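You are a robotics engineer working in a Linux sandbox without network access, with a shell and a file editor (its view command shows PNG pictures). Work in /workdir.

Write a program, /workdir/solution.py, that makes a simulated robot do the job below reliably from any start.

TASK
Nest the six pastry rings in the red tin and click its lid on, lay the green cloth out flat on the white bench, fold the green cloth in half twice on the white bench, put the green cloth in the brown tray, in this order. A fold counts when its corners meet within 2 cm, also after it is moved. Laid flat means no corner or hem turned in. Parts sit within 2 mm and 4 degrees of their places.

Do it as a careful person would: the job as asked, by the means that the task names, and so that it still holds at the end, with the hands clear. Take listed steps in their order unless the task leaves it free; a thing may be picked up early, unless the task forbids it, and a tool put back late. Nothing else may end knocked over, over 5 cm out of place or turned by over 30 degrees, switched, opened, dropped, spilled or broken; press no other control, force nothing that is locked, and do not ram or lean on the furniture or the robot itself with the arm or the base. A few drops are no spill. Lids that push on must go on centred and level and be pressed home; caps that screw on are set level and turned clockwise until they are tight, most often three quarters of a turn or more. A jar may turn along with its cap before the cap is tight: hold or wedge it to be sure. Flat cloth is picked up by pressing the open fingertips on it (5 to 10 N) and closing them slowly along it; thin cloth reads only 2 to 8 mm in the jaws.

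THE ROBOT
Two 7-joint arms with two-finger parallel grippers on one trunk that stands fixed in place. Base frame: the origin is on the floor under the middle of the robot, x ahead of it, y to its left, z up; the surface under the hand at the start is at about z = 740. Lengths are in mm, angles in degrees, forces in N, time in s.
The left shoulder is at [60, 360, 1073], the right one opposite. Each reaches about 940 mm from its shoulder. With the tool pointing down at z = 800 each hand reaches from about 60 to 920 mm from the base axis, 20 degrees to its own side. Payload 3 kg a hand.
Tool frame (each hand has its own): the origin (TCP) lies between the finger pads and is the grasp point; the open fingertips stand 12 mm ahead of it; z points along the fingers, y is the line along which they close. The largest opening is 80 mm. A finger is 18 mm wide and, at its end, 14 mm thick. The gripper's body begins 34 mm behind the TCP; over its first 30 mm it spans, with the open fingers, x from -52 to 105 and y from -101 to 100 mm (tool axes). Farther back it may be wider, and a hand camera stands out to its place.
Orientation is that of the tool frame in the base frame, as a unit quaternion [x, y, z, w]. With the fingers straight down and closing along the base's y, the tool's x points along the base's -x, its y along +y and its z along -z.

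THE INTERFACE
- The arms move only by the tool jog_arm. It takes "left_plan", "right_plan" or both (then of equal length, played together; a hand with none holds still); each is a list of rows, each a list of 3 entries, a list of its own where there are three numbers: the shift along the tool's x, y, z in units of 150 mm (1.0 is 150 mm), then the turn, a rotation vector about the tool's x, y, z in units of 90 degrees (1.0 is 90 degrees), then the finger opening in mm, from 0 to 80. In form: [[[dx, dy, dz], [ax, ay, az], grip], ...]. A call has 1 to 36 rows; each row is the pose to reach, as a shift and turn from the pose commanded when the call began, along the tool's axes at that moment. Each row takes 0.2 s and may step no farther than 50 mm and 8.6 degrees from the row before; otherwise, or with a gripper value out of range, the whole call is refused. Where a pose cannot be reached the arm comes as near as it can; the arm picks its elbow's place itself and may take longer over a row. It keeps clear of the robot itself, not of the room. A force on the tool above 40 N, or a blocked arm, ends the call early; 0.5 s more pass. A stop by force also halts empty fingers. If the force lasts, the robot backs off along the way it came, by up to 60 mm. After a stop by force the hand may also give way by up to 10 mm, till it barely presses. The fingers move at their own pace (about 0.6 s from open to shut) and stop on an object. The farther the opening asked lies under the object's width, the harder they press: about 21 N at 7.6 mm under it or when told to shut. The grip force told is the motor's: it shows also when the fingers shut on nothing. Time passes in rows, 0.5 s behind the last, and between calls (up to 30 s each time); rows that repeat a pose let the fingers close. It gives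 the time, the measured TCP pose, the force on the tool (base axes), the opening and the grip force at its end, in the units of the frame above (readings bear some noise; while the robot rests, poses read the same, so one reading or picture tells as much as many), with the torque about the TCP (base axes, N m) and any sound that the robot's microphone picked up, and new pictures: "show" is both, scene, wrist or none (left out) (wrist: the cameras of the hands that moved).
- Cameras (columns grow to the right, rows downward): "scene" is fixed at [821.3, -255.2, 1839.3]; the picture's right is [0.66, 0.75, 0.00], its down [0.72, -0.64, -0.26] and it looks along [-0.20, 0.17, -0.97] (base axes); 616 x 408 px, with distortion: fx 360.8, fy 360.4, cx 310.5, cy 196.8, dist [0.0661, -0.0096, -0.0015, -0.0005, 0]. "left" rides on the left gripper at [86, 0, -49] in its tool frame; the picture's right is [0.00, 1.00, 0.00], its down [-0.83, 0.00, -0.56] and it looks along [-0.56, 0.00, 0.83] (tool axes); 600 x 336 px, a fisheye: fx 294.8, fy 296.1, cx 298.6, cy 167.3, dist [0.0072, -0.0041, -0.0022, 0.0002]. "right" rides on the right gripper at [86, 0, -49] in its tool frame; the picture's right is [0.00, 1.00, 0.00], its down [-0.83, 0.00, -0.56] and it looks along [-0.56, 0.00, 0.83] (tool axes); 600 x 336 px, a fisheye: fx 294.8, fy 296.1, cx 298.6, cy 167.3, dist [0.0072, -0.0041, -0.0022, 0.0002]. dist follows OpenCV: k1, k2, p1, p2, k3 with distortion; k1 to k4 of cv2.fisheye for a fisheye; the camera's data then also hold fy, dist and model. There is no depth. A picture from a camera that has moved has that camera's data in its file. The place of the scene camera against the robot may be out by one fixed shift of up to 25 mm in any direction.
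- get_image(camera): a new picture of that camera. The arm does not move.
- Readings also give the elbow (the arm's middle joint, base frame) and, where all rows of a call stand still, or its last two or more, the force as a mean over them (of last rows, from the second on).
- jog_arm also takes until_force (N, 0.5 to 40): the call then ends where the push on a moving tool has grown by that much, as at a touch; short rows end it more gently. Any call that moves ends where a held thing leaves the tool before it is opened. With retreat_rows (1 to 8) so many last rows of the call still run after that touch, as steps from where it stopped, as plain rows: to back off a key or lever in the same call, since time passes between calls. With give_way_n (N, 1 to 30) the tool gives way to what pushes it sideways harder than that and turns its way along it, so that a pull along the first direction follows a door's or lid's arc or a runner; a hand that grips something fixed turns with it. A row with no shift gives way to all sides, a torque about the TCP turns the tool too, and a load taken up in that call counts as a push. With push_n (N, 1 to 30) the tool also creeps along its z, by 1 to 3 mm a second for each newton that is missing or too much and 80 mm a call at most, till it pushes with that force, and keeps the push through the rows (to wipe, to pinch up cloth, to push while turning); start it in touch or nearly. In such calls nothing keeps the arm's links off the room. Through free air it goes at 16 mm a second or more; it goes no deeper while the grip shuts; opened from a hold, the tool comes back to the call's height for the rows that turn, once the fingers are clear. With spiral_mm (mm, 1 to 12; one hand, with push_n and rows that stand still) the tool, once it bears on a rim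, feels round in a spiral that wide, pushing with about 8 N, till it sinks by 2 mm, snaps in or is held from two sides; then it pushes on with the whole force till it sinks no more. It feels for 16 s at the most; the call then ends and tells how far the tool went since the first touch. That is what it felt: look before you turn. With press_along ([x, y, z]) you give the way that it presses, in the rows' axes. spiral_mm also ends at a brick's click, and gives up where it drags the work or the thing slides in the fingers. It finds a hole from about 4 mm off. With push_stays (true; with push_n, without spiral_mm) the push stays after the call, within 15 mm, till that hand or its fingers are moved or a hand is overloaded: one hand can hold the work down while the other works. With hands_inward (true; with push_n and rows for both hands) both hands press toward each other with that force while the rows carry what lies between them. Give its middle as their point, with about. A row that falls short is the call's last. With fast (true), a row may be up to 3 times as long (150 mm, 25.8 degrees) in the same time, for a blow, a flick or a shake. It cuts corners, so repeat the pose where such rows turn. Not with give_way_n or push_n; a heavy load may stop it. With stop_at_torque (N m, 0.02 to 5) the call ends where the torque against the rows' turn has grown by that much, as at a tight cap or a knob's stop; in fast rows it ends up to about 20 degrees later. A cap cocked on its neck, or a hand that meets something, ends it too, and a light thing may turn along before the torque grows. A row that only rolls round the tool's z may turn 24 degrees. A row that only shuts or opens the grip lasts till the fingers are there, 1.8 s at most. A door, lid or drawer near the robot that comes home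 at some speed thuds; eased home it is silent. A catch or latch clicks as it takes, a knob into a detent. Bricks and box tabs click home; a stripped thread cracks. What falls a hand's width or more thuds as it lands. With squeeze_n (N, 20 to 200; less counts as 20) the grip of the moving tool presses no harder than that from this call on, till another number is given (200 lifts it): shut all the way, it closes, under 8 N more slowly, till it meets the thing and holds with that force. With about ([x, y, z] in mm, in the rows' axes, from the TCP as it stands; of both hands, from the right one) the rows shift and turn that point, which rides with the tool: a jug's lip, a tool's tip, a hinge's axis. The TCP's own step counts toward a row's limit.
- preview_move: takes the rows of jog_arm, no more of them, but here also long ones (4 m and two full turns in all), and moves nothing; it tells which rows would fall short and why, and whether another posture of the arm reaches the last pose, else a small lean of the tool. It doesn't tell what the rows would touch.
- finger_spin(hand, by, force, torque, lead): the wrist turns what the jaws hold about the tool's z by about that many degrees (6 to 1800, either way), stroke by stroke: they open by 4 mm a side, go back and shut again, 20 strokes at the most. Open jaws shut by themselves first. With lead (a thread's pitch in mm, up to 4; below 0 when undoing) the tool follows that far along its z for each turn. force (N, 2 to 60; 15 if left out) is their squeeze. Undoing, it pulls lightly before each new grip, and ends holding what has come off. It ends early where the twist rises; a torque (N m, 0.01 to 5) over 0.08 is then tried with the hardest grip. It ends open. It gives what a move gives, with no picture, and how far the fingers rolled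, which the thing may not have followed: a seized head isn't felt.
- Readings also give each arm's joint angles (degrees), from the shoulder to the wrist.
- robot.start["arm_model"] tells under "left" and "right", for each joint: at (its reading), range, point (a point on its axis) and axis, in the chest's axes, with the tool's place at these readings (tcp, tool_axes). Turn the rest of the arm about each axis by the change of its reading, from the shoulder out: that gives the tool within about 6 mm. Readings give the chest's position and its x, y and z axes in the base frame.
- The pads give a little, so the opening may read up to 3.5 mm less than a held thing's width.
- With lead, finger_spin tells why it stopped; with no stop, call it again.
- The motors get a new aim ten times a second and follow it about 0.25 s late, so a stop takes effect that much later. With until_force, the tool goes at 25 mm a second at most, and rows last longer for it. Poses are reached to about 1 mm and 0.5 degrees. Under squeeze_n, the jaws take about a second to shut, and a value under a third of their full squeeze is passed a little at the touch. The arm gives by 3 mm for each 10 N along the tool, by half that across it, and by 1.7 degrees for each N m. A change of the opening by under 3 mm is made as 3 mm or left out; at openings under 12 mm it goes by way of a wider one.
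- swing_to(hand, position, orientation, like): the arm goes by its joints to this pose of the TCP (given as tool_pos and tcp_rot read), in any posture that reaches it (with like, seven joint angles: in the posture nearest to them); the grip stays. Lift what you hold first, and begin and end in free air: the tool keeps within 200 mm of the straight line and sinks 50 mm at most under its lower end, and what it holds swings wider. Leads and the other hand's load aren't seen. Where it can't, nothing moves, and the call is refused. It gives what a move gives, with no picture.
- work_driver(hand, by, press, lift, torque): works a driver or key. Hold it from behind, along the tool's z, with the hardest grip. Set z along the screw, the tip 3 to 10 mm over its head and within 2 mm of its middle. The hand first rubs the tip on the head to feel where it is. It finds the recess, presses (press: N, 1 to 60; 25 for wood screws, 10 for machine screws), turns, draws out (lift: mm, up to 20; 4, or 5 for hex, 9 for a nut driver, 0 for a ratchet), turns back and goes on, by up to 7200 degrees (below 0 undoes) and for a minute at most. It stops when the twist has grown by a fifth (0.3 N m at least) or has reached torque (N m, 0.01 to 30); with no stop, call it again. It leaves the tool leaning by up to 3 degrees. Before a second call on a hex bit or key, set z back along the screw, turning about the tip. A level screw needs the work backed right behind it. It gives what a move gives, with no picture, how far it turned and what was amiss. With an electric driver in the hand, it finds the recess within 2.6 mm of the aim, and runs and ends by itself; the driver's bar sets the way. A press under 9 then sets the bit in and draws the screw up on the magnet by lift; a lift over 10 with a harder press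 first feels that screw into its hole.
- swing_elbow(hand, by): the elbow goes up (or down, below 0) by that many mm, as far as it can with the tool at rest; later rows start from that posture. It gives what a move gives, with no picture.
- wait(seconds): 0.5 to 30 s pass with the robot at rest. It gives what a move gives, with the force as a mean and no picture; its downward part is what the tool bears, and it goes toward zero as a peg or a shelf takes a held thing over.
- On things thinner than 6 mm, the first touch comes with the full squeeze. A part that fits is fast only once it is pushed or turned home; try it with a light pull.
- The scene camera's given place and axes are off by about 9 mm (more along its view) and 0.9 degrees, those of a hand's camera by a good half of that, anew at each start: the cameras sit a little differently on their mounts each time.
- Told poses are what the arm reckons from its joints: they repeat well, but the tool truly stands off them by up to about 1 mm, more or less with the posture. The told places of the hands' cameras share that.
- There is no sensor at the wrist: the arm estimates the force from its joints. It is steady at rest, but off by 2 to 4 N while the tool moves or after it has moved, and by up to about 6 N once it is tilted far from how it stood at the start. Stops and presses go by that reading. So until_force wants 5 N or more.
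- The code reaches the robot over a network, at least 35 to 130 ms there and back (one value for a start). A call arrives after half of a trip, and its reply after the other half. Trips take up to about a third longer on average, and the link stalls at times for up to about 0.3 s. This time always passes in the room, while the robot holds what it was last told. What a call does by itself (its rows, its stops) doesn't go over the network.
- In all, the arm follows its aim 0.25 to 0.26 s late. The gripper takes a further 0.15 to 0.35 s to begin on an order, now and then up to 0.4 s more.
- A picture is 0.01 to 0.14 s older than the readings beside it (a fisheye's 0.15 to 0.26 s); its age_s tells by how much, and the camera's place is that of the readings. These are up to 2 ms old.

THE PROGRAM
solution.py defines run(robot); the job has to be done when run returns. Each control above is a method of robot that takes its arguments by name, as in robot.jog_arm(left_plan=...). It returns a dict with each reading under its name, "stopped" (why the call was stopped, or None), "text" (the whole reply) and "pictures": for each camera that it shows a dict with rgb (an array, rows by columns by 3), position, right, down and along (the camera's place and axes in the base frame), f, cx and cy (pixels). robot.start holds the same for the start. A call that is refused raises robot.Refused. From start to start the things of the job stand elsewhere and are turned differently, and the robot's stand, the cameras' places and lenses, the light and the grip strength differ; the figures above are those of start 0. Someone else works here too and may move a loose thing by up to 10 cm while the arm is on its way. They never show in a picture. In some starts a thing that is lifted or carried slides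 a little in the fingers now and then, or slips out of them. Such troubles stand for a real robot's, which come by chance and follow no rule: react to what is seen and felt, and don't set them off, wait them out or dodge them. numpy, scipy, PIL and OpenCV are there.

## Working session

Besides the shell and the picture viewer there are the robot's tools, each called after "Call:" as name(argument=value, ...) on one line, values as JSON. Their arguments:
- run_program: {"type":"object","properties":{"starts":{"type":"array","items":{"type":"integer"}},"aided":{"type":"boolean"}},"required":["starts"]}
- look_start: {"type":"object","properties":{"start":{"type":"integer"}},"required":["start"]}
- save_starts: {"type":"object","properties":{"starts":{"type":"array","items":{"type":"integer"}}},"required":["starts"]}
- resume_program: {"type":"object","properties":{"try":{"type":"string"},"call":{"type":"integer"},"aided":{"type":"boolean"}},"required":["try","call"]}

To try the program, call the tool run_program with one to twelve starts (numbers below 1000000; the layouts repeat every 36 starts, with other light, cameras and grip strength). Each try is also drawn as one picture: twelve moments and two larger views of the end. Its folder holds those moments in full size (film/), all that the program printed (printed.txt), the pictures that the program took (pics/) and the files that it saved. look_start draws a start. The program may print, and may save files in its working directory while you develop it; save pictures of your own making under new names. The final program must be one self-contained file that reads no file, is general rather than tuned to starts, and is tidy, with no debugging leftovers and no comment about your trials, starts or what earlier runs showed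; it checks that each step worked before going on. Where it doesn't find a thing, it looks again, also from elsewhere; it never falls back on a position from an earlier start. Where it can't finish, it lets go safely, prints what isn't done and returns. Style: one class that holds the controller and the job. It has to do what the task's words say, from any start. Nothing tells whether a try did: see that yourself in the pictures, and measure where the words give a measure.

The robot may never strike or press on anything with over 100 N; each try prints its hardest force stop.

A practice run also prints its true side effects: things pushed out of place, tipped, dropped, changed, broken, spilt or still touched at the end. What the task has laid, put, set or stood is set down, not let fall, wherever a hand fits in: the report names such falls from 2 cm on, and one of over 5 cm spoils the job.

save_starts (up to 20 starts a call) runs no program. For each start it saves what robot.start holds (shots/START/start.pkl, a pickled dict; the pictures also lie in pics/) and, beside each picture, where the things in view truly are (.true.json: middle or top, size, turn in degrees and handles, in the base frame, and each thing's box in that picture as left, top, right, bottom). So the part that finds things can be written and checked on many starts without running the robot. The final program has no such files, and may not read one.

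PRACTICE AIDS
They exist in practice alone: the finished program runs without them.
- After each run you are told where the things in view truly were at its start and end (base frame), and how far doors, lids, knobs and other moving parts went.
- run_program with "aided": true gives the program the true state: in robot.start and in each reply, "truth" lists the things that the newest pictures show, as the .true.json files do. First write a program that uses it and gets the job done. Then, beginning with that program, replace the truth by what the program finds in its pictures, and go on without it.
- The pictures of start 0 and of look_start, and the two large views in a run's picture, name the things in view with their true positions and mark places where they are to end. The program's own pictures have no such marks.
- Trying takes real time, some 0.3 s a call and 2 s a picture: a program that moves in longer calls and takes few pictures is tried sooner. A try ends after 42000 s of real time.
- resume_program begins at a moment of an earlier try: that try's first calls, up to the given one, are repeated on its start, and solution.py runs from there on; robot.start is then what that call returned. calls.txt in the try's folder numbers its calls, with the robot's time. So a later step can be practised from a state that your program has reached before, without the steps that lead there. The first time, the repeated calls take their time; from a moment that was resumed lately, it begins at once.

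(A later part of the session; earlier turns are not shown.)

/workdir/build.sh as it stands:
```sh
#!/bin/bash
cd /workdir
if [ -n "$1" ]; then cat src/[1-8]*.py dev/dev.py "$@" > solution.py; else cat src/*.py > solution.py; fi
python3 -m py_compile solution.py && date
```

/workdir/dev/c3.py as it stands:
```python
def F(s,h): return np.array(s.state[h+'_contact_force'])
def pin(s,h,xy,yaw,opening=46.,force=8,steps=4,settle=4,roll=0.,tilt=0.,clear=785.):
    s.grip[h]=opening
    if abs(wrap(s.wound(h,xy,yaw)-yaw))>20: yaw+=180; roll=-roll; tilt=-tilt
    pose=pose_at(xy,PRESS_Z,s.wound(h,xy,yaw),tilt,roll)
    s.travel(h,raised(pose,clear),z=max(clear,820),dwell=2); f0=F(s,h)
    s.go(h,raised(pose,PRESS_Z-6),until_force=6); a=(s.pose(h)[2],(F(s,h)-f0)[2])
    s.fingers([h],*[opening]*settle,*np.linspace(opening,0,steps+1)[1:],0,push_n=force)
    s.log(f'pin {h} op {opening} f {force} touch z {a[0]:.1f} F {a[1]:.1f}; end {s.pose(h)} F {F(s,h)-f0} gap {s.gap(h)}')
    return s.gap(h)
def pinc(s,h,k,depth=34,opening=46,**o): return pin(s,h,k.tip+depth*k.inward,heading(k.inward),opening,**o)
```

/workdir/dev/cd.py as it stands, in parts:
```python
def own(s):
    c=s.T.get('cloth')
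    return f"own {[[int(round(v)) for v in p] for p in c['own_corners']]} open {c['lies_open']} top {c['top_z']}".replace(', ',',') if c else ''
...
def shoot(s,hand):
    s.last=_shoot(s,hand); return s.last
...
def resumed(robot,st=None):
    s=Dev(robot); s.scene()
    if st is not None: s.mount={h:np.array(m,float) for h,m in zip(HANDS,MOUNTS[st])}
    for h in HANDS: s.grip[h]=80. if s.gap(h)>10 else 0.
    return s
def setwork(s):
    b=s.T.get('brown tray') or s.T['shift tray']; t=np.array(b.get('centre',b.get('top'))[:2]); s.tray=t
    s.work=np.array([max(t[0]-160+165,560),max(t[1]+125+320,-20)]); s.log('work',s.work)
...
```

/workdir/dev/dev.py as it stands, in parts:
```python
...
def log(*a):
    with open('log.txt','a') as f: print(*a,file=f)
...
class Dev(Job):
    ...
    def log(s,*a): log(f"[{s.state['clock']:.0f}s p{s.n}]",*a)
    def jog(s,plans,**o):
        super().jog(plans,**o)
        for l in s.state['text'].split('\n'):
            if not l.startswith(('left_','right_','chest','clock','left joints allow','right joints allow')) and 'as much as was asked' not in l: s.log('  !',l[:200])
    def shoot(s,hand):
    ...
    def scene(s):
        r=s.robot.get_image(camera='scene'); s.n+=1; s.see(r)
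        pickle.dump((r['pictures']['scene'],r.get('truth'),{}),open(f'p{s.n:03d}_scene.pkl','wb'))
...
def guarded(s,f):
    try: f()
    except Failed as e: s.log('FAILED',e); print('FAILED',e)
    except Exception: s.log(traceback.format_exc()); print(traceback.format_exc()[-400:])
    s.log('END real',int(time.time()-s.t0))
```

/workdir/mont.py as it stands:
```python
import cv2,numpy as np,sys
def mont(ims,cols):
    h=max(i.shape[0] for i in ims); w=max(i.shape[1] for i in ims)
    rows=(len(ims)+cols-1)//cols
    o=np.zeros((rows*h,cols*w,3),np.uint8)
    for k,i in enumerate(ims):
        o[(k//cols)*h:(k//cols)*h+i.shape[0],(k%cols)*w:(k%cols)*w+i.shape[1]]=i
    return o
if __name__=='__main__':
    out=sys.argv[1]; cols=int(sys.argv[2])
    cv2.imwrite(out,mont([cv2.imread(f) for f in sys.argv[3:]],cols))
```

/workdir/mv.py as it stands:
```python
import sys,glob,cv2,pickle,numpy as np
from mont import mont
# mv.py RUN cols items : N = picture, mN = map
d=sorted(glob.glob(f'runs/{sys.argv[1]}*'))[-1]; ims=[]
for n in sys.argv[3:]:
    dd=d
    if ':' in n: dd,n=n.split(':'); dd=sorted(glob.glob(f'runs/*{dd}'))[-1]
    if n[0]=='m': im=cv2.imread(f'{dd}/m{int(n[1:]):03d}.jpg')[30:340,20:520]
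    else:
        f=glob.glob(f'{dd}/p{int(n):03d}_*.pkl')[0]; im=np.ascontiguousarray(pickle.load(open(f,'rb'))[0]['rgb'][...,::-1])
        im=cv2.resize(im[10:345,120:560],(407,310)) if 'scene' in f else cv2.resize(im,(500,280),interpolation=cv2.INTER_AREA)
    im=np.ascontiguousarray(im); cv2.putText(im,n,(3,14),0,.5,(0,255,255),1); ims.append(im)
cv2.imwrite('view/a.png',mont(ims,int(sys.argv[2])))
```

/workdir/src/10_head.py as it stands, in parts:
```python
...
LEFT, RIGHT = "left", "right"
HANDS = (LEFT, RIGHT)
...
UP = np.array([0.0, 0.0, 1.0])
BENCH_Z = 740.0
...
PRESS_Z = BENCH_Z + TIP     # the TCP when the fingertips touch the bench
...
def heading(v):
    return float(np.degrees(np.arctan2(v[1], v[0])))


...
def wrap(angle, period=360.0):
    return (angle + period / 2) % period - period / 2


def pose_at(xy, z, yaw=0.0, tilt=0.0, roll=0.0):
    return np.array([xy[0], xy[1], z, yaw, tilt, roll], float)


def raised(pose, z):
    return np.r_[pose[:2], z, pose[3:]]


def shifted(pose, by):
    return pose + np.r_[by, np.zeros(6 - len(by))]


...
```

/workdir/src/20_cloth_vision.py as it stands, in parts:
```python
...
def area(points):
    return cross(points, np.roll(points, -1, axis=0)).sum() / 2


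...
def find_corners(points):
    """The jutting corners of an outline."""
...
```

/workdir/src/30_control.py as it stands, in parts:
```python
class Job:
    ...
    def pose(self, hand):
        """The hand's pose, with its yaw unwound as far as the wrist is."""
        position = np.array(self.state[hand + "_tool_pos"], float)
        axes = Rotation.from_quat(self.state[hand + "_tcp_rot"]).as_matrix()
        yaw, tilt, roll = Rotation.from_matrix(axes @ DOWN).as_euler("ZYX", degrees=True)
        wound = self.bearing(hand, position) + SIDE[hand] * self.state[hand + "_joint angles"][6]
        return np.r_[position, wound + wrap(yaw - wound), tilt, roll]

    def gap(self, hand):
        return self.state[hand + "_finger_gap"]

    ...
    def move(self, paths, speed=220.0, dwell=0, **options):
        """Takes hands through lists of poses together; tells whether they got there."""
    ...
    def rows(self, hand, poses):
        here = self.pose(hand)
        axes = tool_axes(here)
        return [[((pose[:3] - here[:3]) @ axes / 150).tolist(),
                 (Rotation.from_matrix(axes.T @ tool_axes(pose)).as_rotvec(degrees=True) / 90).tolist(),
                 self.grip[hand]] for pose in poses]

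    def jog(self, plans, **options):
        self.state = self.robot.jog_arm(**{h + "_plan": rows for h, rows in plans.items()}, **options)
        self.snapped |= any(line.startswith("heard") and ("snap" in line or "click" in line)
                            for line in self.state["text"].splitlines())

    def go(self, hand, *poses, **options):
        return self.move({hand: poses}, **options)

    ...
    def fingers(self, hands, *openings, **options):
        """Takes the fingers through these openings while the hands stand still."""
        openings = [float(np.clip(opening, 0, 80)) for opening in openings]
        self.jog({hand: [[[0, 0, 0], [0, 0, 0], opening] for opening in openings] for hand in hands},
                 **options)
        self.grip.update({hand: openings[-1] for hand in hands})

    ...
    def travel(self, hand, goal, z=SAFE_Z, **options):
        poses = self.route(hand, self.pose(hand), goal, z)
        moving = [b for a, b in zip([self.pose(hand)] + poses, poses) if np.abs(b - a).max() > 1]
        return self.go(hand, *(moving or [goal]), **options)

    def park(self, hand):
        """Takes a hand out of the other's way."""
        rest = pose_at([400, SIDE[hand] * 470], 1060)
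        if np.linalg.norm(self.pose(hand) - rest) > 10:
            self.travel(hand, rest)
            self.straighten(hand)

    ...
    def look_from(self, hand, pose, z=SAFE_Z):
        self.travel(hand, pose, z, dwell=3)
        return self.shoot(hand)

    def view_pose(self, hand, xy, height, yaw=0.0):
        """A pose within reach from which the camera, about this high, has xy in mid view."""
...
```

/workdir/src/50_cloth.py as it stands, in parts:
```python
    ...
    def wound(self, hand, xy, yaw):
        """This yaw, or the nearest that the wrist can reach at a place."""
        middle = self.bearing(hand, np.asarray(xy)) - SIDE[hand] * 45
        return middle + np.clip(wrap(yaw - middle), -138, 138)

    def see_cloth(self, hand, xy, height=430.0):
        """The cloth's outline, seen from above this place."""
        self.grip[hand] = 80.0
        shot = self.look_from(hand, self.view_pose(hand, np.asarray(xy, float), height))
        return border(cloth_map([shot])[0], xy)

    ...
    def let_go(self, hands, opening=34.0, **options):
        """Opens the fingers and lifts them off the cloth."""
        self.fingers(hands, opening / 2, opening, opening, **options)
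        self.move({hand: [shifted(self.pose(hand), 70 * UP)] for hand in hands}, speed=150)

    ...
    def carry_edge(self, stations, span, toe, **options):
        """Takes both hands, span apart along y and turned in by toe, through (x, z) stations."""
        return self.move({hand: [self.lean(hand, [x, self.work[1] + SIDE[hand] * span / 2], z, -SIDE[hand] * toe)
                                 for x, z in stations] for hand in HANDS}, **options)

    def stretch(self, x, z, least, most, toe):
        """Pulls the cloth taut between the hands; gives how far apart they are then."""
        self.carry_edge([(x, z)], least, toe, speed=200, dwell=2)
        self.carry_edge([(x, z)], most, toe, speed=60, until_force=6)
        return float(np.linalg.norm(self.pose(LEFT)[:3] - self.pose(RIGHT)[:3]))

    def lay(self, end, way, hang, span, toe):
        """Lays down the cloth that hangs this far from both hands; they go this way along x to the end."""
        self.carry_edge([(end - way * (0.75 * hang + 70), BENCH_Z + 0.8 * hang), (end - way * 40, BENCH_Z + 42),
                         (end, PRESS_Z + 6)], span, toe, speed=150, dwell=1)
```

View /workdir/view/a.png

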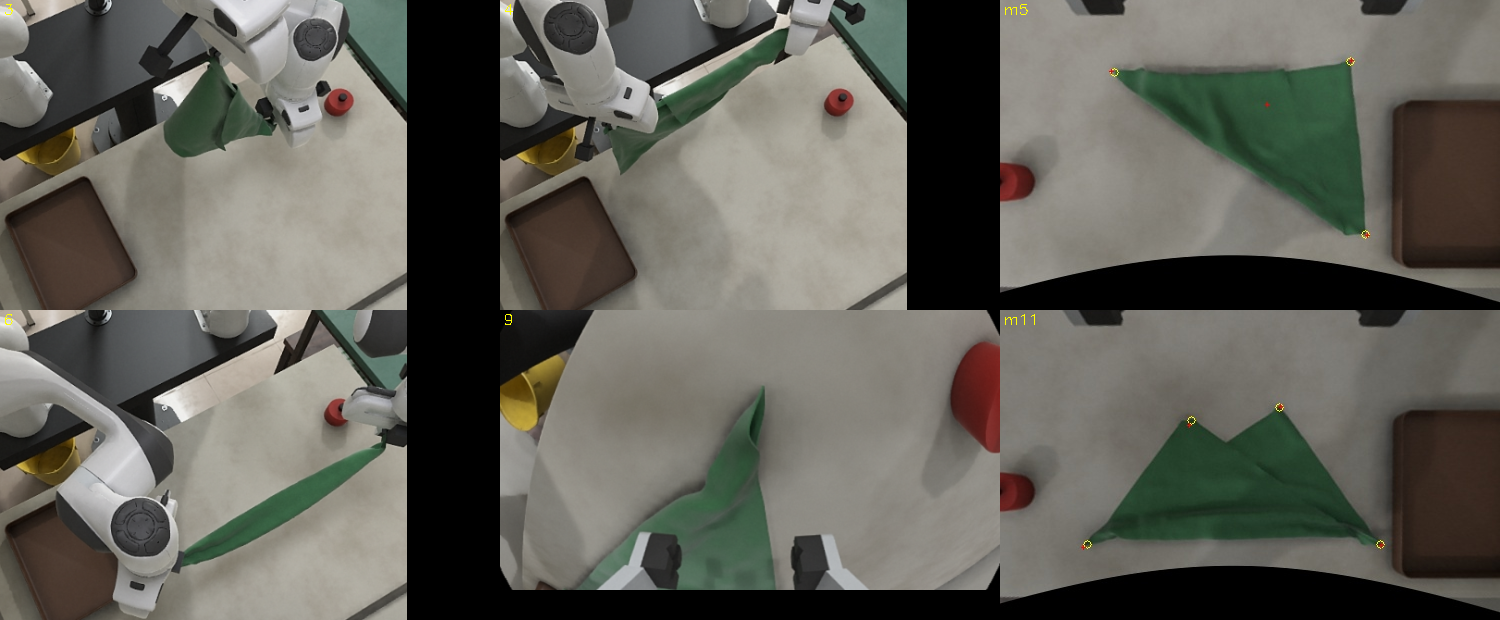

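```bash
cd /workdir
cat > dev/c4.py <<'E'
def exp(s):
    setwork(s); x,y=s.work
    s.let_go([LEFT]); s.park(LEFT)
    pts=s.see_cloth(RIGHT,s.work+[0,-40]); cs=find_corners(pts)
    for yaw in (0,180,-90): 
        s.look_from(RIGHT,s.view_pose(RIGHT,np.array([590,30.]),150,yaw if yaw<100 else 178))
    s.park(RIGHT)
    pinc(s,LEFT,min(cs,key=lambda c:np.linalg.norm(c.tip-[673,131])))
    pinc(s,RIGHT,min(cs,key=lambda c:np.linalg.norm(c.tip-[417,-267])),depth=30,opening=46)
    s.move({h:[shifted(s.pose(h),100*UP)] for h in HANDS})
    span=s.stretch(x-130,1130,400,500,135); s.scene(); s.log(own(s))
    s.lay(x+170,1,340,span-10,135)
    s.let_go(HANDS); s.park(RIGHT)
    pts=s.see_cloth(LEFT,s.work+[20,0],480)
    if area(pts)<140e3: return
    cs=sorted(find_corners(pts),key=lambda c:c.tip[0])[:2]; cs.sort(key=lambda c:-c.tip[1])
    pinc(s,LEFT,cs[0]); pinc(s,RIGHT,cs[1])
    span=np.linalg.norm(s.pose(LEFT)[:2]-s.pose(RIGHT)[:2])
    s.carry_edge([(s.pose(LEFT)[0]+30,860),(x+130,1110)],span-8,45,dwell=3); s.scene(); s.log(own(s))
    s.lay(x-130,-1,335,span-4,45); s.shoot(LEFT); s.shoot(RIGHT)
    s.let_go(HANDS,46); s.shoot(LEFT); s.shoot(RIGHT); s.park(RIGHT)
    pts=s.see_cloth(LEFT,s.work+[20,0],480)
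def run(robot):
    s=resumed(robot,27); guarded(s,lambda:exp(s))
E
./build.sh dev/cd.py dev/c3.py dev/c4.py
```

```text
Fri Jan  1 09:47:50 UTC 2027
```

Call:
resume_program(try="014_start27", call=242, aided=true)

```text
start 27: the program ran to its end; ended at 524 s after 48 calls; force stops 3, the hardest at 52 N; side effects: none; picture: runs/017_start27/film.png
truly, at the start (base frame, mm): red tin middle [520.0, 266.0, 750.0], turned -20.0 degrees; purple pastry ring middle [623.0, 287.0, 755.0], turned 5.0 degrees; green pastry ring middle [376.0, 263.0, 755.0], turned -68.0 degrees; yellow pastry ring middle [446.0, 399.0, 755.0], turned -130.0 degrees; orange pastry ring middle [666.0, 416.0, 755.0], turned 42.0 degrees; pink pastry ring middle [537.0, 479.0, 755.0], turned 57.0 degrees; teal pastry ring middle [602.0, 146.0, 755.0], turned 48.0 degrees; red tin lid middle [747.0, 204.0, 764.0], turned -171.0 degrees; green cloth middle [585.0, -75.0, 760.0], its own corners [[497.0, 20.0, 741.0], [618.0, -23.0, 741.0], [642.0, -65.0, 760.0], [501.0, -171.0, 742.0]], 22% lying open; white bench top [660.0, -10.0, 740.0], turned -90.0 degrees; shift tray top [520.0, -410.0, 744.0], turned -90.0 degrees; brown tray middle [520.0, -410.0, 755.0], turned -90.0 degrees
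truly, at the end (base frame, mm): red tin middle [523.0, 465.0, 750.0], turned -26.0 degrees; red tin lid middle [523.0, 465.0, 774.0], turned -176.0 degrees; green cloth middle [615.0, -123.0, 752.0], its own corners [[694.0, -281.0, 741.0], [423.0, -203.0, 755.0], [463.0, -162.0, 741.0], [683.0, 121.0, 741.0]], 43% lying open; white bench top [660.0, -10.0, 740.0], turned -90.0 degrees; shift tray top [520.0, -410.0, 744.0], turned -90.0 degrees; brown tray middle [520.0, -410.0, 755.0], turned -90.0 degrees
```

```bash
cd /workdir; cut -c1-220 runs/017_start27/log.txt; python3 mv.py 017 3 3 4 5 6 m7 8 11 12 m13
```

```text
[405s p1] work [560.  35.]
[419s p2] see_cloth right area 102 (407,-274 a36 b5 r2) (672,-54 a93 b3 r1) (675,131 a88 b3 r1) (401,343 a43 b11 r1)
      own [[415,-268,758],[673,-54,741],[395,349,743],[673,131,749]] open 0.59 top 758.0
[454s p5] pin left op 46 f 8 touch z 755.3 F 0.0; end [ 642.5  125.2  754.9 -170.6    0.6    0.2] F [-2.  -0.3  7. ] gap 3.1
[459s p5]   ! stops so far: 1, the hardest at 42 N
[459s p5]   ! stopped in row 1 (right hand): the force on the tool passed its limit at 42 N (the readings are from after the stop); the commanded pose is now the measured one
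[462s p5]   ! stops so far: 2, the hardest at 42 N
[462s p5]   ! stopped in row 5 (right hand): the force on the tool passed its limit at 40 N (the readings are from after the stop); the commanded pose is now the measured one
[462s p5] pin right op 46 f 8 touch z 752.4 F -1.4; end [ 415.1 -244.8  752.3   75.2    0.     0. ] F [ 0.5 -0.4  0.9] gap 34.8
[463s p5]   ! stops so far: 2, the hardest at 42 N
[466s p5]   ! stops so far: 2, the hardest at 42 N
[468s p5]   ! stops so far: 2, the hardest at 42 N
[468s p5] stretch 450 gaps 3.1 1.8 F [-1.1, -1.8, -0.3] [1.3, 3.3, 0.6]
[468s p6] own [[439,-199,1120],[429,-155,766],[390,297,818],[444,281,1121]] open 0.1 top 1129.0
[473s p6]   ! stops so far: 2, the hardest at 42 N
[475s p6]   ! stops so far: 2, the hardest at 42 N
[476s p6]   ! stops so far: 2, the hardest at 42 N
[480s p6]   ! stops so far: 2, the hardest at 42 N
[486s p6]   ! stops so far: 2, the hardest at 42 N
[486s p7] see_cloth left area 156 (422,-184 a87 b5 r1) (737,-199 a86 b3 r1) (764,280 a60 b8 r2) (420,315 a85 b2 r1)
      own [[737,-198,741],[450,-176,741],[416,317,744],[761,278,752]] open 0.89 top 760.0
[489s p7]   ! stops so far: 2, the hardest at 42 N
[491s p7]   ! stops so far: 2, the hardest at 42 N
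[493s p7]   ! stops so far: 3, the hardest at 52 N
[493s p7]   ! stopped in row 5 (left hand): the force on the tool passed its limit at 52 N (the readings are from after the stop); the commanded pose is now the measured one
[493s p7] pin left op 46 f 8 touch z 755.4 F 1.2; end [443.4 288.8 755.  -47.    0.    0. ] F [-1.6 -3.5  1.7] gap 33.0
[496s p7]   ! stops so far: 3, the hardest at 52 N
[498s p7]   ! stops so far: 3, the hardest at 52 N
[506s p7]   ! stops so far: 3, the hardest at 52 N
[506s p7] pin right op 46 f 8 touch z 754.9 F 1.7; end [ 446.2 -158.4  754.7   47.6   -0.3    0.1] F [-1.3 -0.4  8.8] gap 3.3
[510s p7]   ! stops so far: 3, the hardest at 52 N
[510s p8] own [[685,-257,839],[683,-190,1097],[474,-166,746],[683,122,741]] open 0.36 top 1106.0
[514s p8]   ! stops so far: 3, the hardest at 52 N
[516s p10]   ! stops so far: 3, the hardest at 52 N
[518s p10]   ! stops so far: 3, the hardest at 52 N
[521s p12]   ! stops so far: 3, the hardest at 52 N
[524s p12]   ! stops so far: 3, the hardest at 52 N
[524s p13] see_cloth left area 73 (408,-202 a45 b18 r2) (693,-281 a92 b2 r0) (684,120 a84 b4 r0)
      own [[694,-281,741],[423,-203,755],[463,-162,741],[683,121,741]] open 0.43 top 789.0
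[524s p13] END real 345
```

View /workdir/view/a.png

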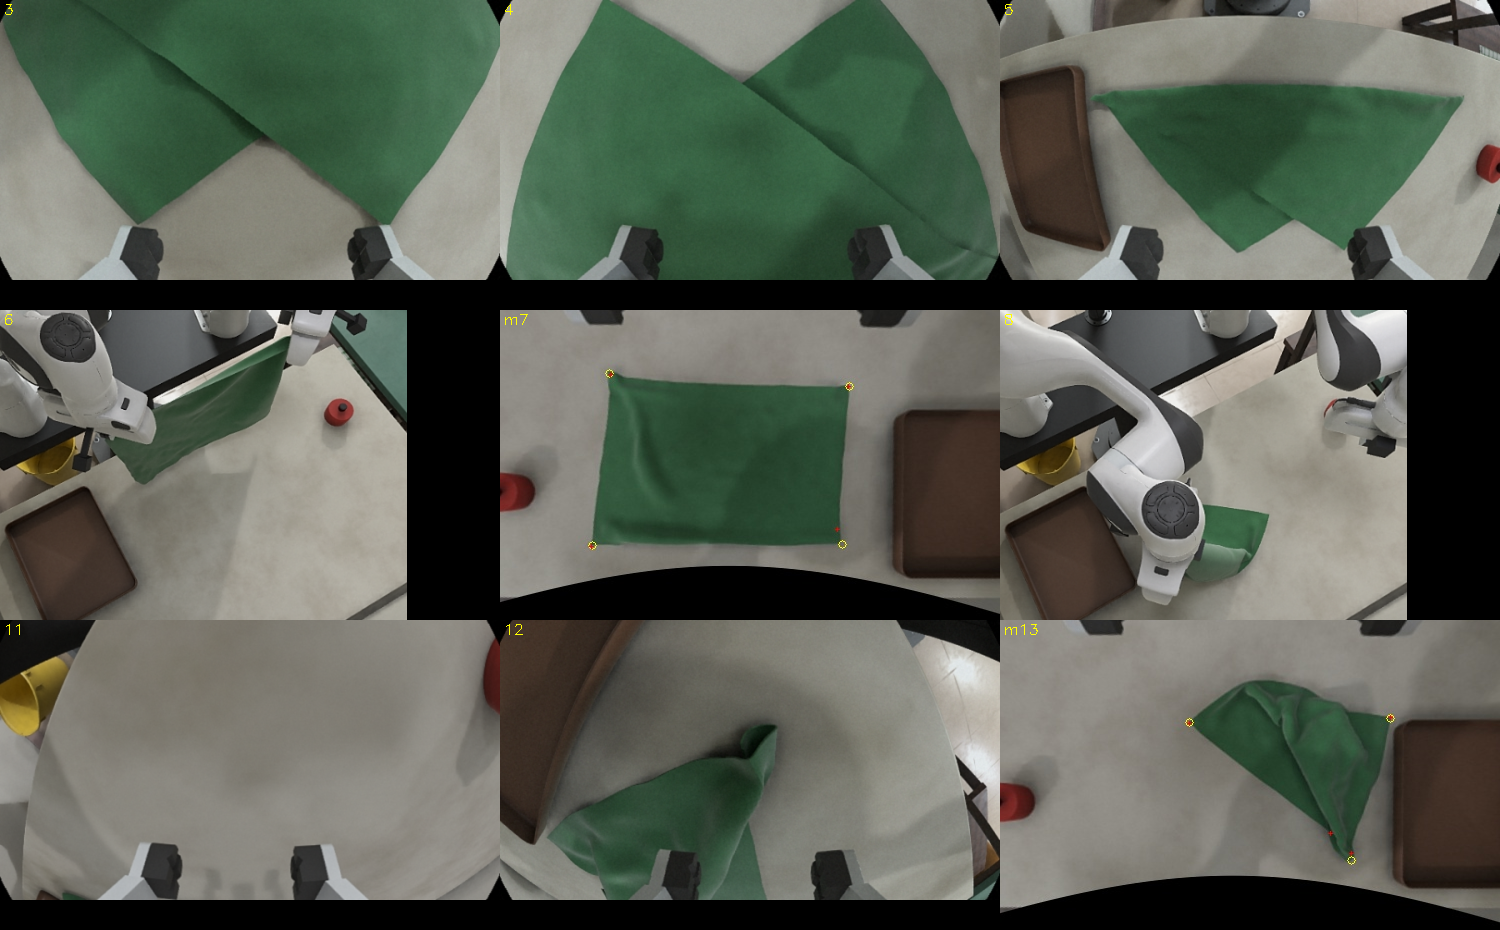

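```bash
cd /workdir; sed -i "s/'left joints allow','right joints allow'))/'left joints allow','right joints allow','stops so far'))/" dev/dev.py; tail -28 runs/017_start27/calls.txt | tr '\n' ';'; head -3 runs/017_start27/calls.txt
```

```text
263 462.7 s jog_arm;264 465.7 s jog_arm;265 467.8 s jog_arm;266 467.9 s get_image;267 472.8 s jog_arm;268 474.7 s jog_arm;269 475.9 s jog_arm;270 480.4 s jog_arm;271 485.6 s jog_arm;272 485.7 s get_image;273 489.0 s jog_arm;274 491.2 s jog_arm;275 492.8 s jog_arm;276 495.8 s jog_arm;277 498.1 s jog_arm;278 506.1 s jog_arm;279 509.5 s jog_arm;280 509.6 s get_image;281 514.3 s jog_arm;282 514.5 s get_image;283 514.7 s get_image;284 516.4 s jog_arm;285 517.6 s jog_arm;286 517.8 s get_image;287 517.9 s get_image;288 520.6 s jog_arm;289 524.0 s jog_arm;290 524.1 s get_image;1 0.1 s get_image
2 2.9 s jog_arm
3 4.9 s jog_arm
```

```bash
cd /workdir; cat > dev/c3.py <<'E'
def F(s,h): return np.array(s.state[h+'_contact_force'])
def touch(s,h,pose,z=PRESS_Z):
    s.go(h,raised(pose,z+10),speed=100)
    s.go(h,raised(pose,z-4),speed=10,until_force=5)
def pin(s,h,xy,yaw,opening=46.,force=7,steps=4,settle=4,roll=0.,tilt=0.,clear=785.,fine=False):
    s.grip[h]=opening
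    if abs(wrap(s.wound(h,xy,yaw)-yaw))>20: yaw+=180; roll=-roll; tilt=-tilt
    pose=pose_at(xy,PRESS_Z,s.wound(h,xy,yaw),tilt,roll)
    s.travel(h,raised(pose,clear),z=max(clear,820),dwell=2); f0=F(s,h)
    touch(s,h,pose); a=(s.pose(h)[2],(F(s,h)-f0)[2])
    if fine:
        for g in [opening]*3+list(np.linspace(opening,0,7)[1:]):
            s.fingers([h],g,g,push_n=force); s.log('   ',s.gap(h),s.pose(h)[:3],F(s,h)-f0)
    else: s.fingers([h],*[opening]*settle,*np.linspace(opening,0,steps+1)[1:],0,push_n=force)
    s.log(f'pin {h} op {opening} f {force} touch z {a[0]:.1f} F {a[1]:.1f}; end {s.pose(h)} F {F(s,h)-f0} gap {s.gap(h)}')
    return s.gap(h)
def pinc(s,h,k,depth=34,opening=46,**o): return pin(s,h,k.tip+depth*k.inward,heading(k.inward),opening,**o)
def lay2(s,end,way,hang,span,toe):
    z=BENCH_Z+hang
    s.carry_edge([(end-way*(hang+85),z+25)],span,toe,speed=200,dwell=3)
    s.carry_edge([(end-way*(hang-25),z-35),(end-way*50,BENCH_Z+45),(end-way*15,PRESS_Z+12),(end,PRESS_Z+8)],span,toe,speed=130,dwell=1)
def press_release(s,hands,opening=56):
    for h in hands: s.go(h,raised(s.pose(h),PRESS_Z+1),speed=20)
    s.log('release F',[F(s,h) for h in hands])
    s.fingers(hands,*np.linspace(0,opening,4)[1:],opening)
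    s.move({h:[shifted(s.pose(h),70*UP)] for h in hands},speed=120)
E
cat > dev/c4.py <<'E'
def exp(s):
    setwork(s); x,y=s.work
    pts=s.see_cloth(LEFT,s.work+[20,0],480)
    cs=sorted(find_corners(pts),key=lambda c:-c.tip[0])[:2]; cs.sort(key=lambda c:-c.tip[1])
    pinc(s,LEFT,cs[0],fine=True); pinc(s,RIGHT,cs[1],fine=True)
    span=np.linalg.norm(s.pose(LEFT)[:2]-s.pose(RIGHT)[:2])
    s.carry_edge([(s.pose(LEFT)[0]-30,860),(x-130,1120)],span-8,135)
    span=s.stretch(x-130,1120,span-8,500,135); s.scene(); s.log(own(s))
    lay2(s,x+160,1,335,span,135); s.shoot(LEFT); s.shoot(RIGHT)
    press_release(s,HANDS); s.shoot(LEFT); s.shoot(RIGHT); s.park(RIGHT)
    pts=s.see_cloth(LEFT,s.work+[20,0],480)
def run(robot):
    s=resumed(robot,27); guarded(s,lambda:exp(s))
E
./build.sh dev/cd.py dev/c3.py dev/c4.py
```

```text
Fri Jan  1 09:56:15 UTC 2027
```

Call:
resume_program(try="017_start27", call=272, aided=true)

```text
start 27: the program ran to its end; ended at 564 s after 44 calls; force stops 2, the hardest at 42 N; side effects: none; picture: runs/018_start27/film.png
truly, at the start (base frame, mm): red tin middle [520.0, 266.0, 750.0], turned -20.0 degrees; purple pastry ring middle [623.0, 287.0, 755.0], turned 5.0 degrees; green pastry ring middle [376.0, 263.0, 755.0], turned -68.0 degrees; yellow pastry ring middle [446.0, 399.0, 755.0], turned -130.0 degrees; orange pastry ring middle [666.0, 416.0, 755.0], turned 42.0 degrees; pink pastry ring middle [537.0, 479.0, 755.0], turned 57.0 degrees; teal pastry ring middle [602.0, 146.0, 755.0], turned 48.0 degrees; red tin lid middle [747.0, 204.0, 764.0], turned -171.0 degrees; green cloth middle [585.0, -75.0, 760.0], its own corners [[497.0, 20.0, 741.0], [618.0, -23.0, 741.0], [642.0, -65.0, 760.0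], [501.0, -171.0, 742.0]], 22% lying open; white bench top [660.0, -10.0, 740.0], turned -90.0 degrees; shift tray top [520.0, -410.0, 744.0], turned -90.0 degrees; brown tray middle [520.0, -410.0, 755.0], turned -90.0 degrees
truly, at the end (base frame, mm): red tin middle [523.0, 465.0, 750.0], turned -26.0 degrees; red tin lid middle [523.0, 465.0, 774.0], turned -176.0 degrees; green cloth middle [572.0, 45.0, 743.0], its own corners [[750.0, -193.0, 746.0], [440.0, -198.0, 741.0], [440.0, 299.0, 741.0], [744.0, 265.0, 764.0]], 88% lying open; white bench top [660.0, -10.0, 740.0], turned -90.0 degrees; shift tray top [520.0, -410.0, 744.0], turned -90.0 degrees; brown tray middle [520.0, -410.0, 755.0], turned -90.0 degrees
```

```bash
cd /workdir; cut -c1-220 runs/018_start27/log.txt; python3 mv.py 018 3 4 5 3 6 7 m8; tail -1 runs/018_start27/calls.txt
```

```text
[486s p1] work [560.  35.]
[487s p2] see_cloth left area 156 (421,-182 a89 b4 r1) (736,-199 a87 b4 r2) (765,281 a62 b6 r1) (420,315 a85 b2 r1)
      own [[737,-198,741],[450,-176,741],[416,317,744],[761,278,752]] open 0.89 top 760.0
[497s p2]     46.0 [737.7 262.1 754.8] [-0.5  0.6  7.3]
[498s p2]     46.0 [737.7 262.1 754.8] [-0.6  0.7  7.3]
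[499s p2]     46.0 [738.  262.1 754.9] [1.2 1.6 6.8]
[500s p2]     36.3 [738.1 262.2 754.8] [-0.3  1.   8.2]
[502s p2]     29.9 [738.3 262.2 754.9] [-0.2  1.9  7.9]
[503s p2]     22.0 [738.3 261.9 754.8] [-0.6  1.8  8.4]
[505s p2]     14.3 [738.5 261.7 754.9] [-0.2  2.1  8.4]
[506s p2]     7.0 [738.4 261.8 754.9] [0.3 2.2 8.2]
[507s p2]     2.9 [738.7 261.5 754.9] [0.2 1.7 7.8]
[507s p2] pin left op 46 f 7 touch z 755.1 F 2.8; end [ 738.7  261.5  754.9 -145.6    0.2    0.1] F [0.2 1.7 7.8] gap 2.9
[516s p2]     45.5 [ 712.7 -175.   753.8] [-2.2 -0.1  5.7]
[517s p2]     45.8 [ 712.4 -175.   753.7] [-0.4  0.1  6.3]
[518s p2]     45.8 [ 712.4 -175.   753.7] [-0.6  0.1  6.4]
[520s p2]     36.7 [ 712.5 -174.9  753.7] [-0.5  0.2  6.1]
[521s p2]     30.6 [ 712.3 -174.8  753.7] [-0.4  0.4  6.3]
[523s p2]     22.9 [ 713.2 -174.2  753.8] [-2.   2.3  7.9]
[525s p2]     13.6 [ 712.5 -173.4  754. ] [-1.   2.8  6. ]
[527s p2]     3.1 [ 712.7 -173.1  754. ] [-1.   1.8  6.5]
[528s p2]     2.4 [ 712.6 -173.   754. ] [0.6 3.6 6.2]
[528s p2] pin right op 46 f 7 touch z 754.0 F 1.8; end [ 712.6 -173.   754.   136.3    0.3   -0.2] F [0.6 3.6 6.2] gap 2.4
[536s p2] stretch 438 gaps 2.9 2.4 F [-0.3, -1.8, -0.5] [0.4, 4.1, 0.5]
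[536s p3] own [[450,-204,1118],[410,-195,813],[429,293,815],[437,263,1133]] open 0.15 top 1133.0
[546s p5] release F [array([-1.8, -3.4,  3.8]), array([1.4, 5.3, 2.2])]
[564s p8] see_cloth left area 154 (428,-204 a82 b4 r1) (748,-199 a72 b6 r1) (757,277 a63 b4 r2) (428,306 a79 b4 r1)
      own [[750,-193,746],[440,-198,741],[440,299,741],[744,265,764]] open 0.88 top 764.0
[564s p8] END real 250
316 564.2 s get_image
```

View /workdir/view/a.png

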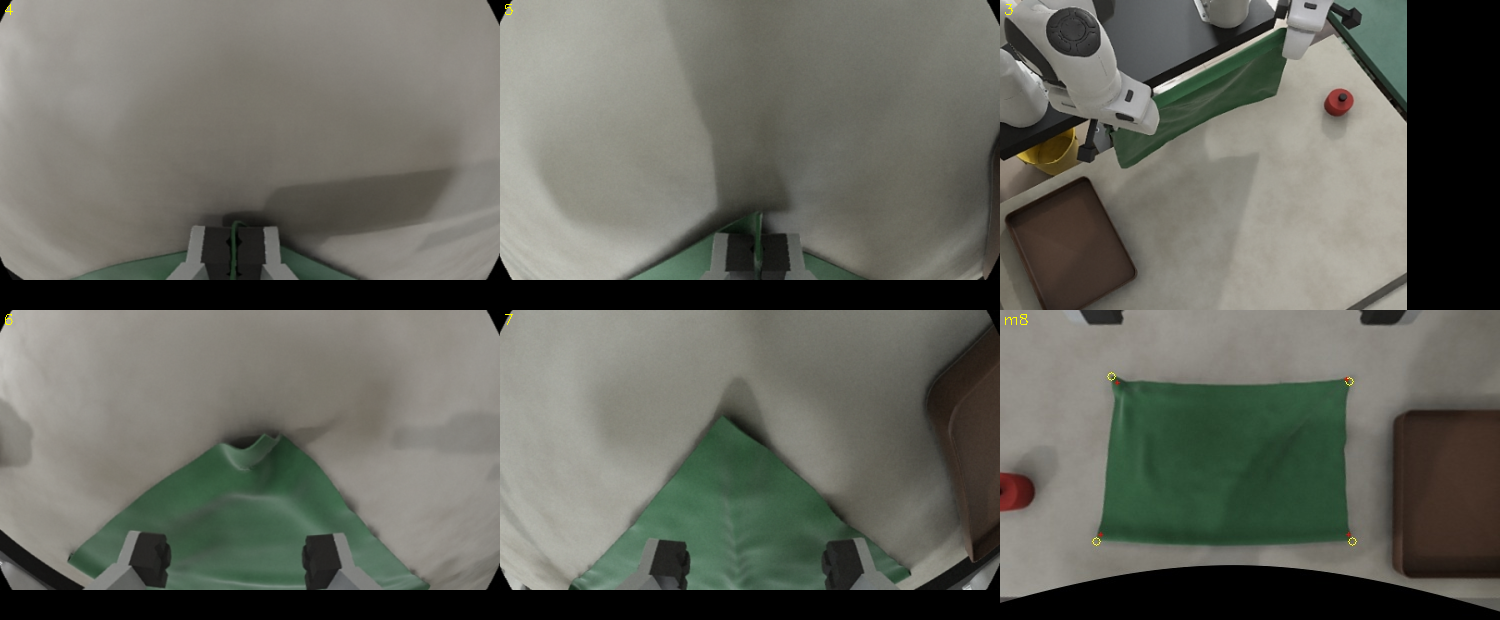

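```bash
cd /workdir
grep -n "53[0-9]\.[0-9] s" runs/018_start27/calls.txt | tr '\n' ';'
cat > dev/c4.py <<'E'
def exp(s):
    setwork(s); x,y=s.work; span=436; H=BENCH_Z+308
    def show(tag): s.scene(); s.log(tag,s.pose(LEFT)[[0,2]],own(s))
    for name,ratio,sp in (('a',2.5,130),('b',4,130),('c',1.8,60)):
        end=760; x1=end-255; x0=x1-ratio*65
        s.carry_edge([(max(x0,420),H+60),(x0,H+20)],span,135,speed=200,dwell=8); show(name+' hang')
        s.carry_edge([(x1,H-45)],span,135,speed=sp); show(name+' touch')
        s.carry_edge([(end-40,BENCH_Z+45),(end,PRESS_Z+10)],span,135,speed=130,dwell=1); show(name+' laid')
def run(robot):
    s=resumed(robot,27); guarded(s,lambda:exp(s))
E
./build.sh dev/cd.py dev/c3.py dev/c4.py
```

```text
300:300 532.3 s jog_arm;301:301 534.3 s jog_arm;302:302 535.6 s jog_arm;303:303 535.7 s get_image;304:304 537.8 s jog_arm;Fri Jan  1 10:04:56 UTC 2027
```

Call:
resume_program(try="018_start27", call=303, aided=true)

```text
start 27: the program ran to its end; ended at 570 s after 19 calls; force stops 0; side effects: dough cloth is still touched; picture: runs/019_start27/film.png
truly, at the start (base frame, mm): red tin middle [520.0, 266.0, 750.0], turned -20.0 degrees; purple pastry ring middle [623.0, 287.0, 755.0], turned 5.0 degrees; green pastry ring middle [376.0, 263.0, 755.0], turned -68.0 degrees; yellow pastry ring middle [446.0, 399.0, 755.0], turned -130.0 degrees; orange pastry ring middle [666.0, 416.0, 755.0], turned 42.0 degrees; pink pastry ring middle [537.0, 479.0, 755.0], turned 57.0 degrees; teal pastry ring middle [602.0, 146.0, 755.0], turned 48.0 degrees; red tin lid middle [747.0, 204.0, 764.0], turned -171.0 degrees; green cloth middle [585.0, -75.0, 760.0], its own corners [[497.0, 20.0, 741.0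], [618.0, -23.0, 741.0], [642.0, -65.0, 760.0], [501.0, -171.0, 742.0]], 22% lying open; white bench top [660.0, -10.0, 740.0], turned -90.0 degrees; shift tray top [520.0, -410.0, 744.0], turned -90.0 degrees; brown tray middle [520.0, -410.0, 755.0], turned -90.0 degrees
truly, at the end (base frame, mm): red tin middle [523.0, 465.0, 750.0], turned -26.0 degrees; red tin lid middle [523.0, 465.0, 774.0], turned -176.0 degrees; green cloth middle [612.0, 44.0, 743.0], its own corners [[780.0, -202.0, 759.0], [449.0, -197.0, 747.0], [448.0, 300.0, 741.0], [766.0, 262.0, 774.0]], 88% lying open; white bench top [660.0, -10.0, 740.0], turned -90.0 degrees; shift tray top [520.0, -410.0, 744.0], turned -90.0 degrees; brown tray middle [520.0, -410.0, 755.0], turned -90.0 degrees
```

```bash
cd /workdir; cut -c1-220 runs/019_start27/log.txt; python3 mv.py 019 3 2 3 4 5 6 7
```

```text
[536s p1] work [560.  35.]
[539s p2] a hang [ 342.3 1068.8] own [[365,-204,1066],[330,-193,761],[349,295,766],[350,261,1083]] open 0.14 top 1083.0
[541s p3] a touch [ 504.8 1002.8] own [[525,-203,1000],[392,-198,746],[388,288,741],[513,262,1016]] open 0.36 top 1016.0
[545s p4] a laid [759.7 762. ] own [[780,-204,757],[448,-194,748],[451,302,742],[767,261,775]] open 0.88 top 775.0
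[551s p5] b hang [ 246.4 1069. ] own [[267,-201,1067],[224,-192,763],[254,298,769],[257,262,1082]] open 0.13 top 1082.0
[554s p6] b touch [ 504.3 1003.4] own [[526,-203,1000],[391,-196,745],[403,301,743],[513,262,1017]] open 0.34 top 1017.0
[558s p7] b laid [759.7 760.3] own [[781,-204,759],[449,-197,748],[450,300,742],[767,261,774]] open 0.88 top 774.0
[563s p8] c hang [ 388.6 1068.1] own [[410,-204,1066],[362,-198,763],[408,289,766],[396,262,1082]] open 0.14 top 1082.0
[566s p9] c touch [ 504.2 1003.6] own [[525,-203,1000],[398,-200,744],[420,285,741],[512,261,1017]] open 0.36 top 1017.0
[570s p10] c laid [758.6 760.5] own [[780,-202,759],[449,-197,747],[448,300,741],[766,262,774]] open 0.88 top 774.0
[570s p10] END real 156
```

```bash
cd /workdir; tail -3 runs/019_start27/calls.txt; cat > dev/c4.py <<'E'
def exp(s):
    setwork(s); x,y=s.work
    press_release(s,HANDS); s.shoot(LEFT); s.shoot(RIGHT); s.park(RIGHT)
    pts=s.see_cloth(LEFT,s.work+[50,0],480)
    for xy,yaw in (((450,250),0),((450,-150),-40),((770,250),-150)):
        s.look_from(LEFT,s.view_pose(LEFT,np.array(xy,float),170,yaw))
def run(robot):
    s=resumed(robot,27); guarded(s,lambda:exp(s))
E
./build.sh dev/cd.py dev/c3.py dev/c4.py
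```

```text
320 566.3 s get_image
321 570.0 s jog_arm
322 570.1 s get_image
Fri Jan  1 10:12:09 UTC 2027
```

Call:
resume_program(try="019_start27", call=322, aided=true)

```text
start 27: the program ran to its end; ended at 608 s after 16 calls; force stops 0; side effects: none; picture: runs/020_start27/film.png
truly, at the start (base frame, mm): red tin middle [520.0, 266.0, 750.0], turned -20.0 degrees; purple pastry ring middle [623.0, 287.0, 755.0], turned 5.0 degrees; green pastry ring middle [376.0, 263.0, 755.0], turned -68.0 degrees; yellow pastry ring middle [446.0, 399.0, 755.0], turned -130.0 degrees; orange pastry ring middle [666.0, 416.0, 755.0], turned 42.0 degrees; pink pastry ring middle [537.0, 479.0, 755.0], turned 57.0 degrees; teal pastry ring middle [602.0, 146.0, 755.0], turned 48.0 degrees; red tin lid middle [747.0, 204.0, 764.0], turned -171.0 degrees; green cloth middle [585.0, -75.0, 760.0], its own corners [[497.0, 20.0, 741.0], [618.0, -23.0, 741.0], [642.0, -65.0, 760.0], [501.0, -171.0, 742.0]], 22% lying open; white bench top [660.0, -10.0, 740.0], turned -90.0 degrees; shift tray top [520.0, -410.0, 744.0], turned -90.0 degrees; brown tray middle [520.0, -410.0, 755.0], turned -90.0 degrees
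truly, at the end (base frame, mm): red tin middle [523.0, 465.0, 750.0], turned -26.0 degrees; red tin lid middle [523.0, 465.0, 774.0], turned -176.0 degrees; green cloth middle [614.0, 45.0, 742.0], its own corners [[790.0, -192.0, 747.0], [449.0, -197.0, 746.0], [447.0, 299.0, 743.0], [789.0, 278.0, 742.0]], 94% lying open; white bench top [660.0, -10.0, 740.0], turned -90.0 degrees; shift tray top [520.0, -410.0, 744.0], turned -90.0 degrees; brown tray middle [520.0, -410.0, 755.0], turned -90.0 degrees
```

```bash
cd /workdir; cut -c1-220 runs/020_start27/log.txt; python3 mv.py 020 3 2 3 m4 5 6 7; tail -1 runs/020_start27/calls.txt
```

```text
[570s p1] work [560.  35.]
[572s p1] release F [array([ 0.4, -1.5,  4.2]), array([0.5, 4. , 3.1])]
[595s p4] see_cloth left area 166 (450,-198 a88 b3 r1) (793,-200 a82 b5 r1) (788,276 a84 b5 r2) (450,298 a91 b2 r1)
      own [[790,-192,747],[449,-197,746],[447,299,743],[789,278,742]] open 0.94 top 755.0
[608s p7] END real 66
338 608.3 s get_image
```

View /workdir/view/a.png

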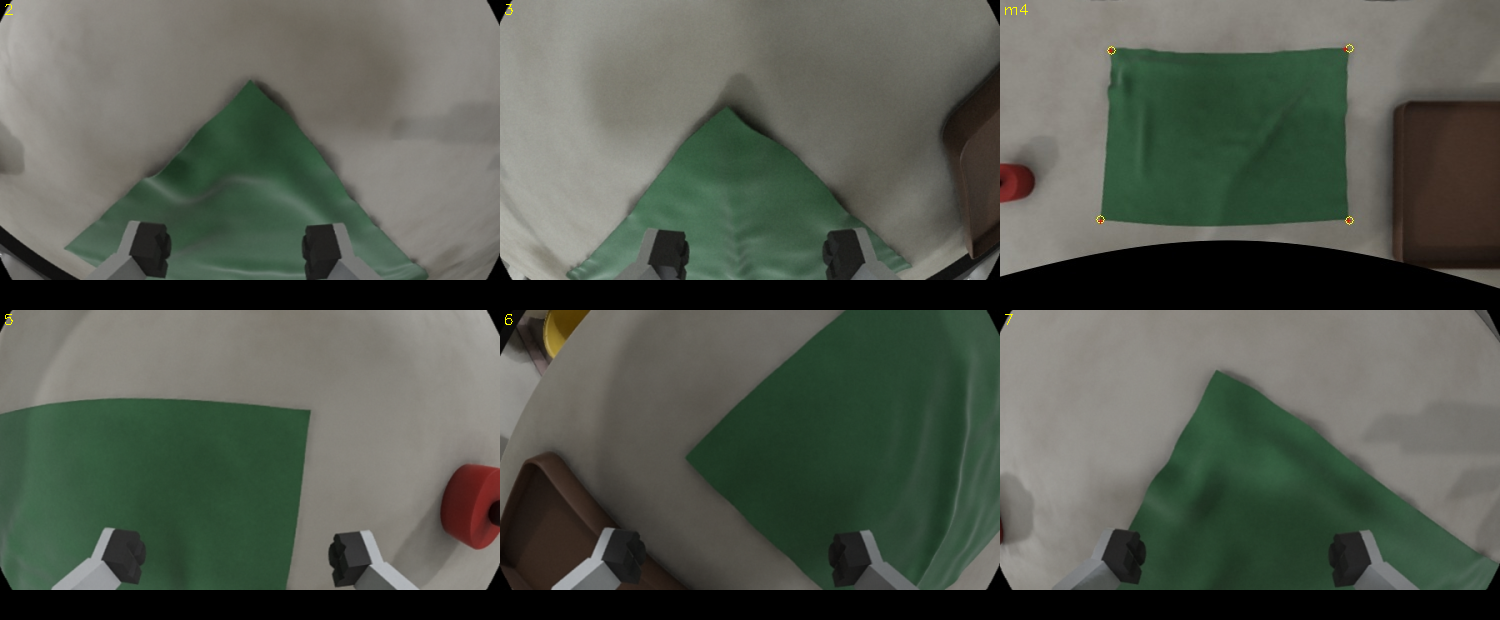

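```bash
cd /workdir
cat >> dev/c3.py <<'E'
def quad(pts):
    cs=find_corners(pts); m=pts.mean(axis=0)
    return [max(cs,key=lambda c:(c.tip-m)@d) for d in ([1,1],[1,-1],[-1,1],[-1,-1])]   # FL FR NL NR
def moveg(s,paths,grips,**o):
    # explicit rows with per-row openings
    plans={}
    for h in paths:
        r=s.rows(h,paths[h])
        for row,g in zip(r,grips[h]): row[2]=float(g)
        plans[h]=r; s.grip[h]=float(grips[h][-1])
    s.jog(plans,**o)
def arc(a,b,peak,n=8):
    return [a+(b-a)*t+np.r_[0,0,peak*np.sin(np.pi*t)**1.0,0,0,0] for t in np.linspace(0,1,n+1)[1:]]
E
cat > dev/c4.py <<'E'
def exp(s):
    setwork(s); x,y=s.work
    FL,FR,NL,NR=quad(s.see_cloth(LEFT,s.work+[50,0],480))
    pin(s,LEFT,FL.tip+[-15,-14],-90,46); s.shoot(LEFT)
    pinc(s,RIGHT,FR); s.shoot(RIGHT)
    a={h:s.pose(h) for h in HANDS}
    b={LEFT:np.r_[NL.tip+[38,-20],PRESS_Z+7,a[LEFT][3:]],RIGHT:np.r_[NR.tip+[24,34],PRESS_Z+9,a[RIGHT][3]-45,20,0]}
    b[RIGHT][3:]=[180,-35,0]
    s.move({h:arc(a[h],b[h],115) for h in HANDS},speed=130,dwell=2); s.scene(); s.log(own(s),F(s,LEFT),F(s,RIGHT),s.gap(LEFT),s.gap(RIGHT)); s.shoot(LEFT); s.shoot(RIGHT)
    moveg(s,{LEFT:[shifted(b[LEFT],[-g/2]) for g in (15,30,45,60)]+[shifted(b[LEFT],[-30-d]) for d in (10,20,30,40,50)]+[shifted(b[LEFT],[-90,0,30])],
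             RIGHT:[shifted(b[RIGHT],[-d,0,0]) for d in (0,0,3,6,10,15,20,25,30)]+[shifted(b[RIGHT],[-50,0,30])]},
          {LEFT:[15,30,45]+[60]*7,RIGHT:[15,30,45]+[50]*7})
    s.move({h:[shifted(s.pose(h),50*UP)] for h in HANDS}); s.shoot(LEFT); s.shoot(RIGHT); s.park(RIGHT)
    s.see_cloth(LEFT,s.work+[-20,0],400)
def run(robot):
    s=resumed(robot,27); guarded(s,lambda:exp(s))
E
./build.sh dev/cd.py dev/c3.py dev/c4.py
```

```text
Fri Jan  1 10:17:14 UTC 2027
```

Call:
resume_program(try="020_start27", call=338, aided=true)

```text
start 27: the program ran to its end; ended at 665 s after 24 calls; force stops 0; side effects: none; picture: runs/021_start27/film.png
truly, at the start (base frame, mm): red tin middle [520.0, 266.0, 750.0], turned -20.0 degrees; purple pastry ring middle [623.0, 287.0, 755.0], turned 5.0 degrees; green pastry ring middle [376.0, 263.0, 755.0], turned -68.0 degrees; yellow pastry ring middle [446.0, 399.0, 755.0], turned -130.0 degrees; orange pastry ring middle [666.0, 416.0, 755.0], turned 42.0 degrees; pink pastry ring middle [537.0, 479.0, 755.0], turned 57.0 degrees; teal pastry ring middle [602.0, 146.0, 755.0], turned 48.0 degrees; red tin lid middle [747.0, 204.0, 764.0], turned -171.0 degrees; green cloth middle [585.0, -75.0, 760.0], its own corners [[497.0, 20.0, 741.0], [618.0, -23.0, 741.0], [642.0, -65.0, 760.0], [501.0, -171.0, 742.0]], 22% lying open; white bench top [660.0, -10.0, 740.0], turned -90.0 degrees; shift tray top [520.0, -410.0, 744.0], turned -90.0 degrees; brown tray middle [520.0, -410.0, 755.0], turned -90.0 degrees
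truly, at the end (base frame, mm): red tin middle [523.0, 465.0, 750.0], turned -26.0 degrees; red tin lid middle [523.0, 465.0, 774.0], turned -176.0 degrees; green cloth middle [515.0, 43.0, 744.0], its own corners [[402.0, -176.0, 780.0], [439.0, -192.0, 744.0], [462.0, 298.0, 743.0], [490.0, 283.0, 748.0]], 45% lying open; white bench top [660.0, -10.0, 740.0], turned -90.0 degrees; shift tray top [520.0, -410.0, 744.0], turned -90.0 degrees; brown tray middle [520.0, -410.0, 755.0], turned -90.0 degrees
```

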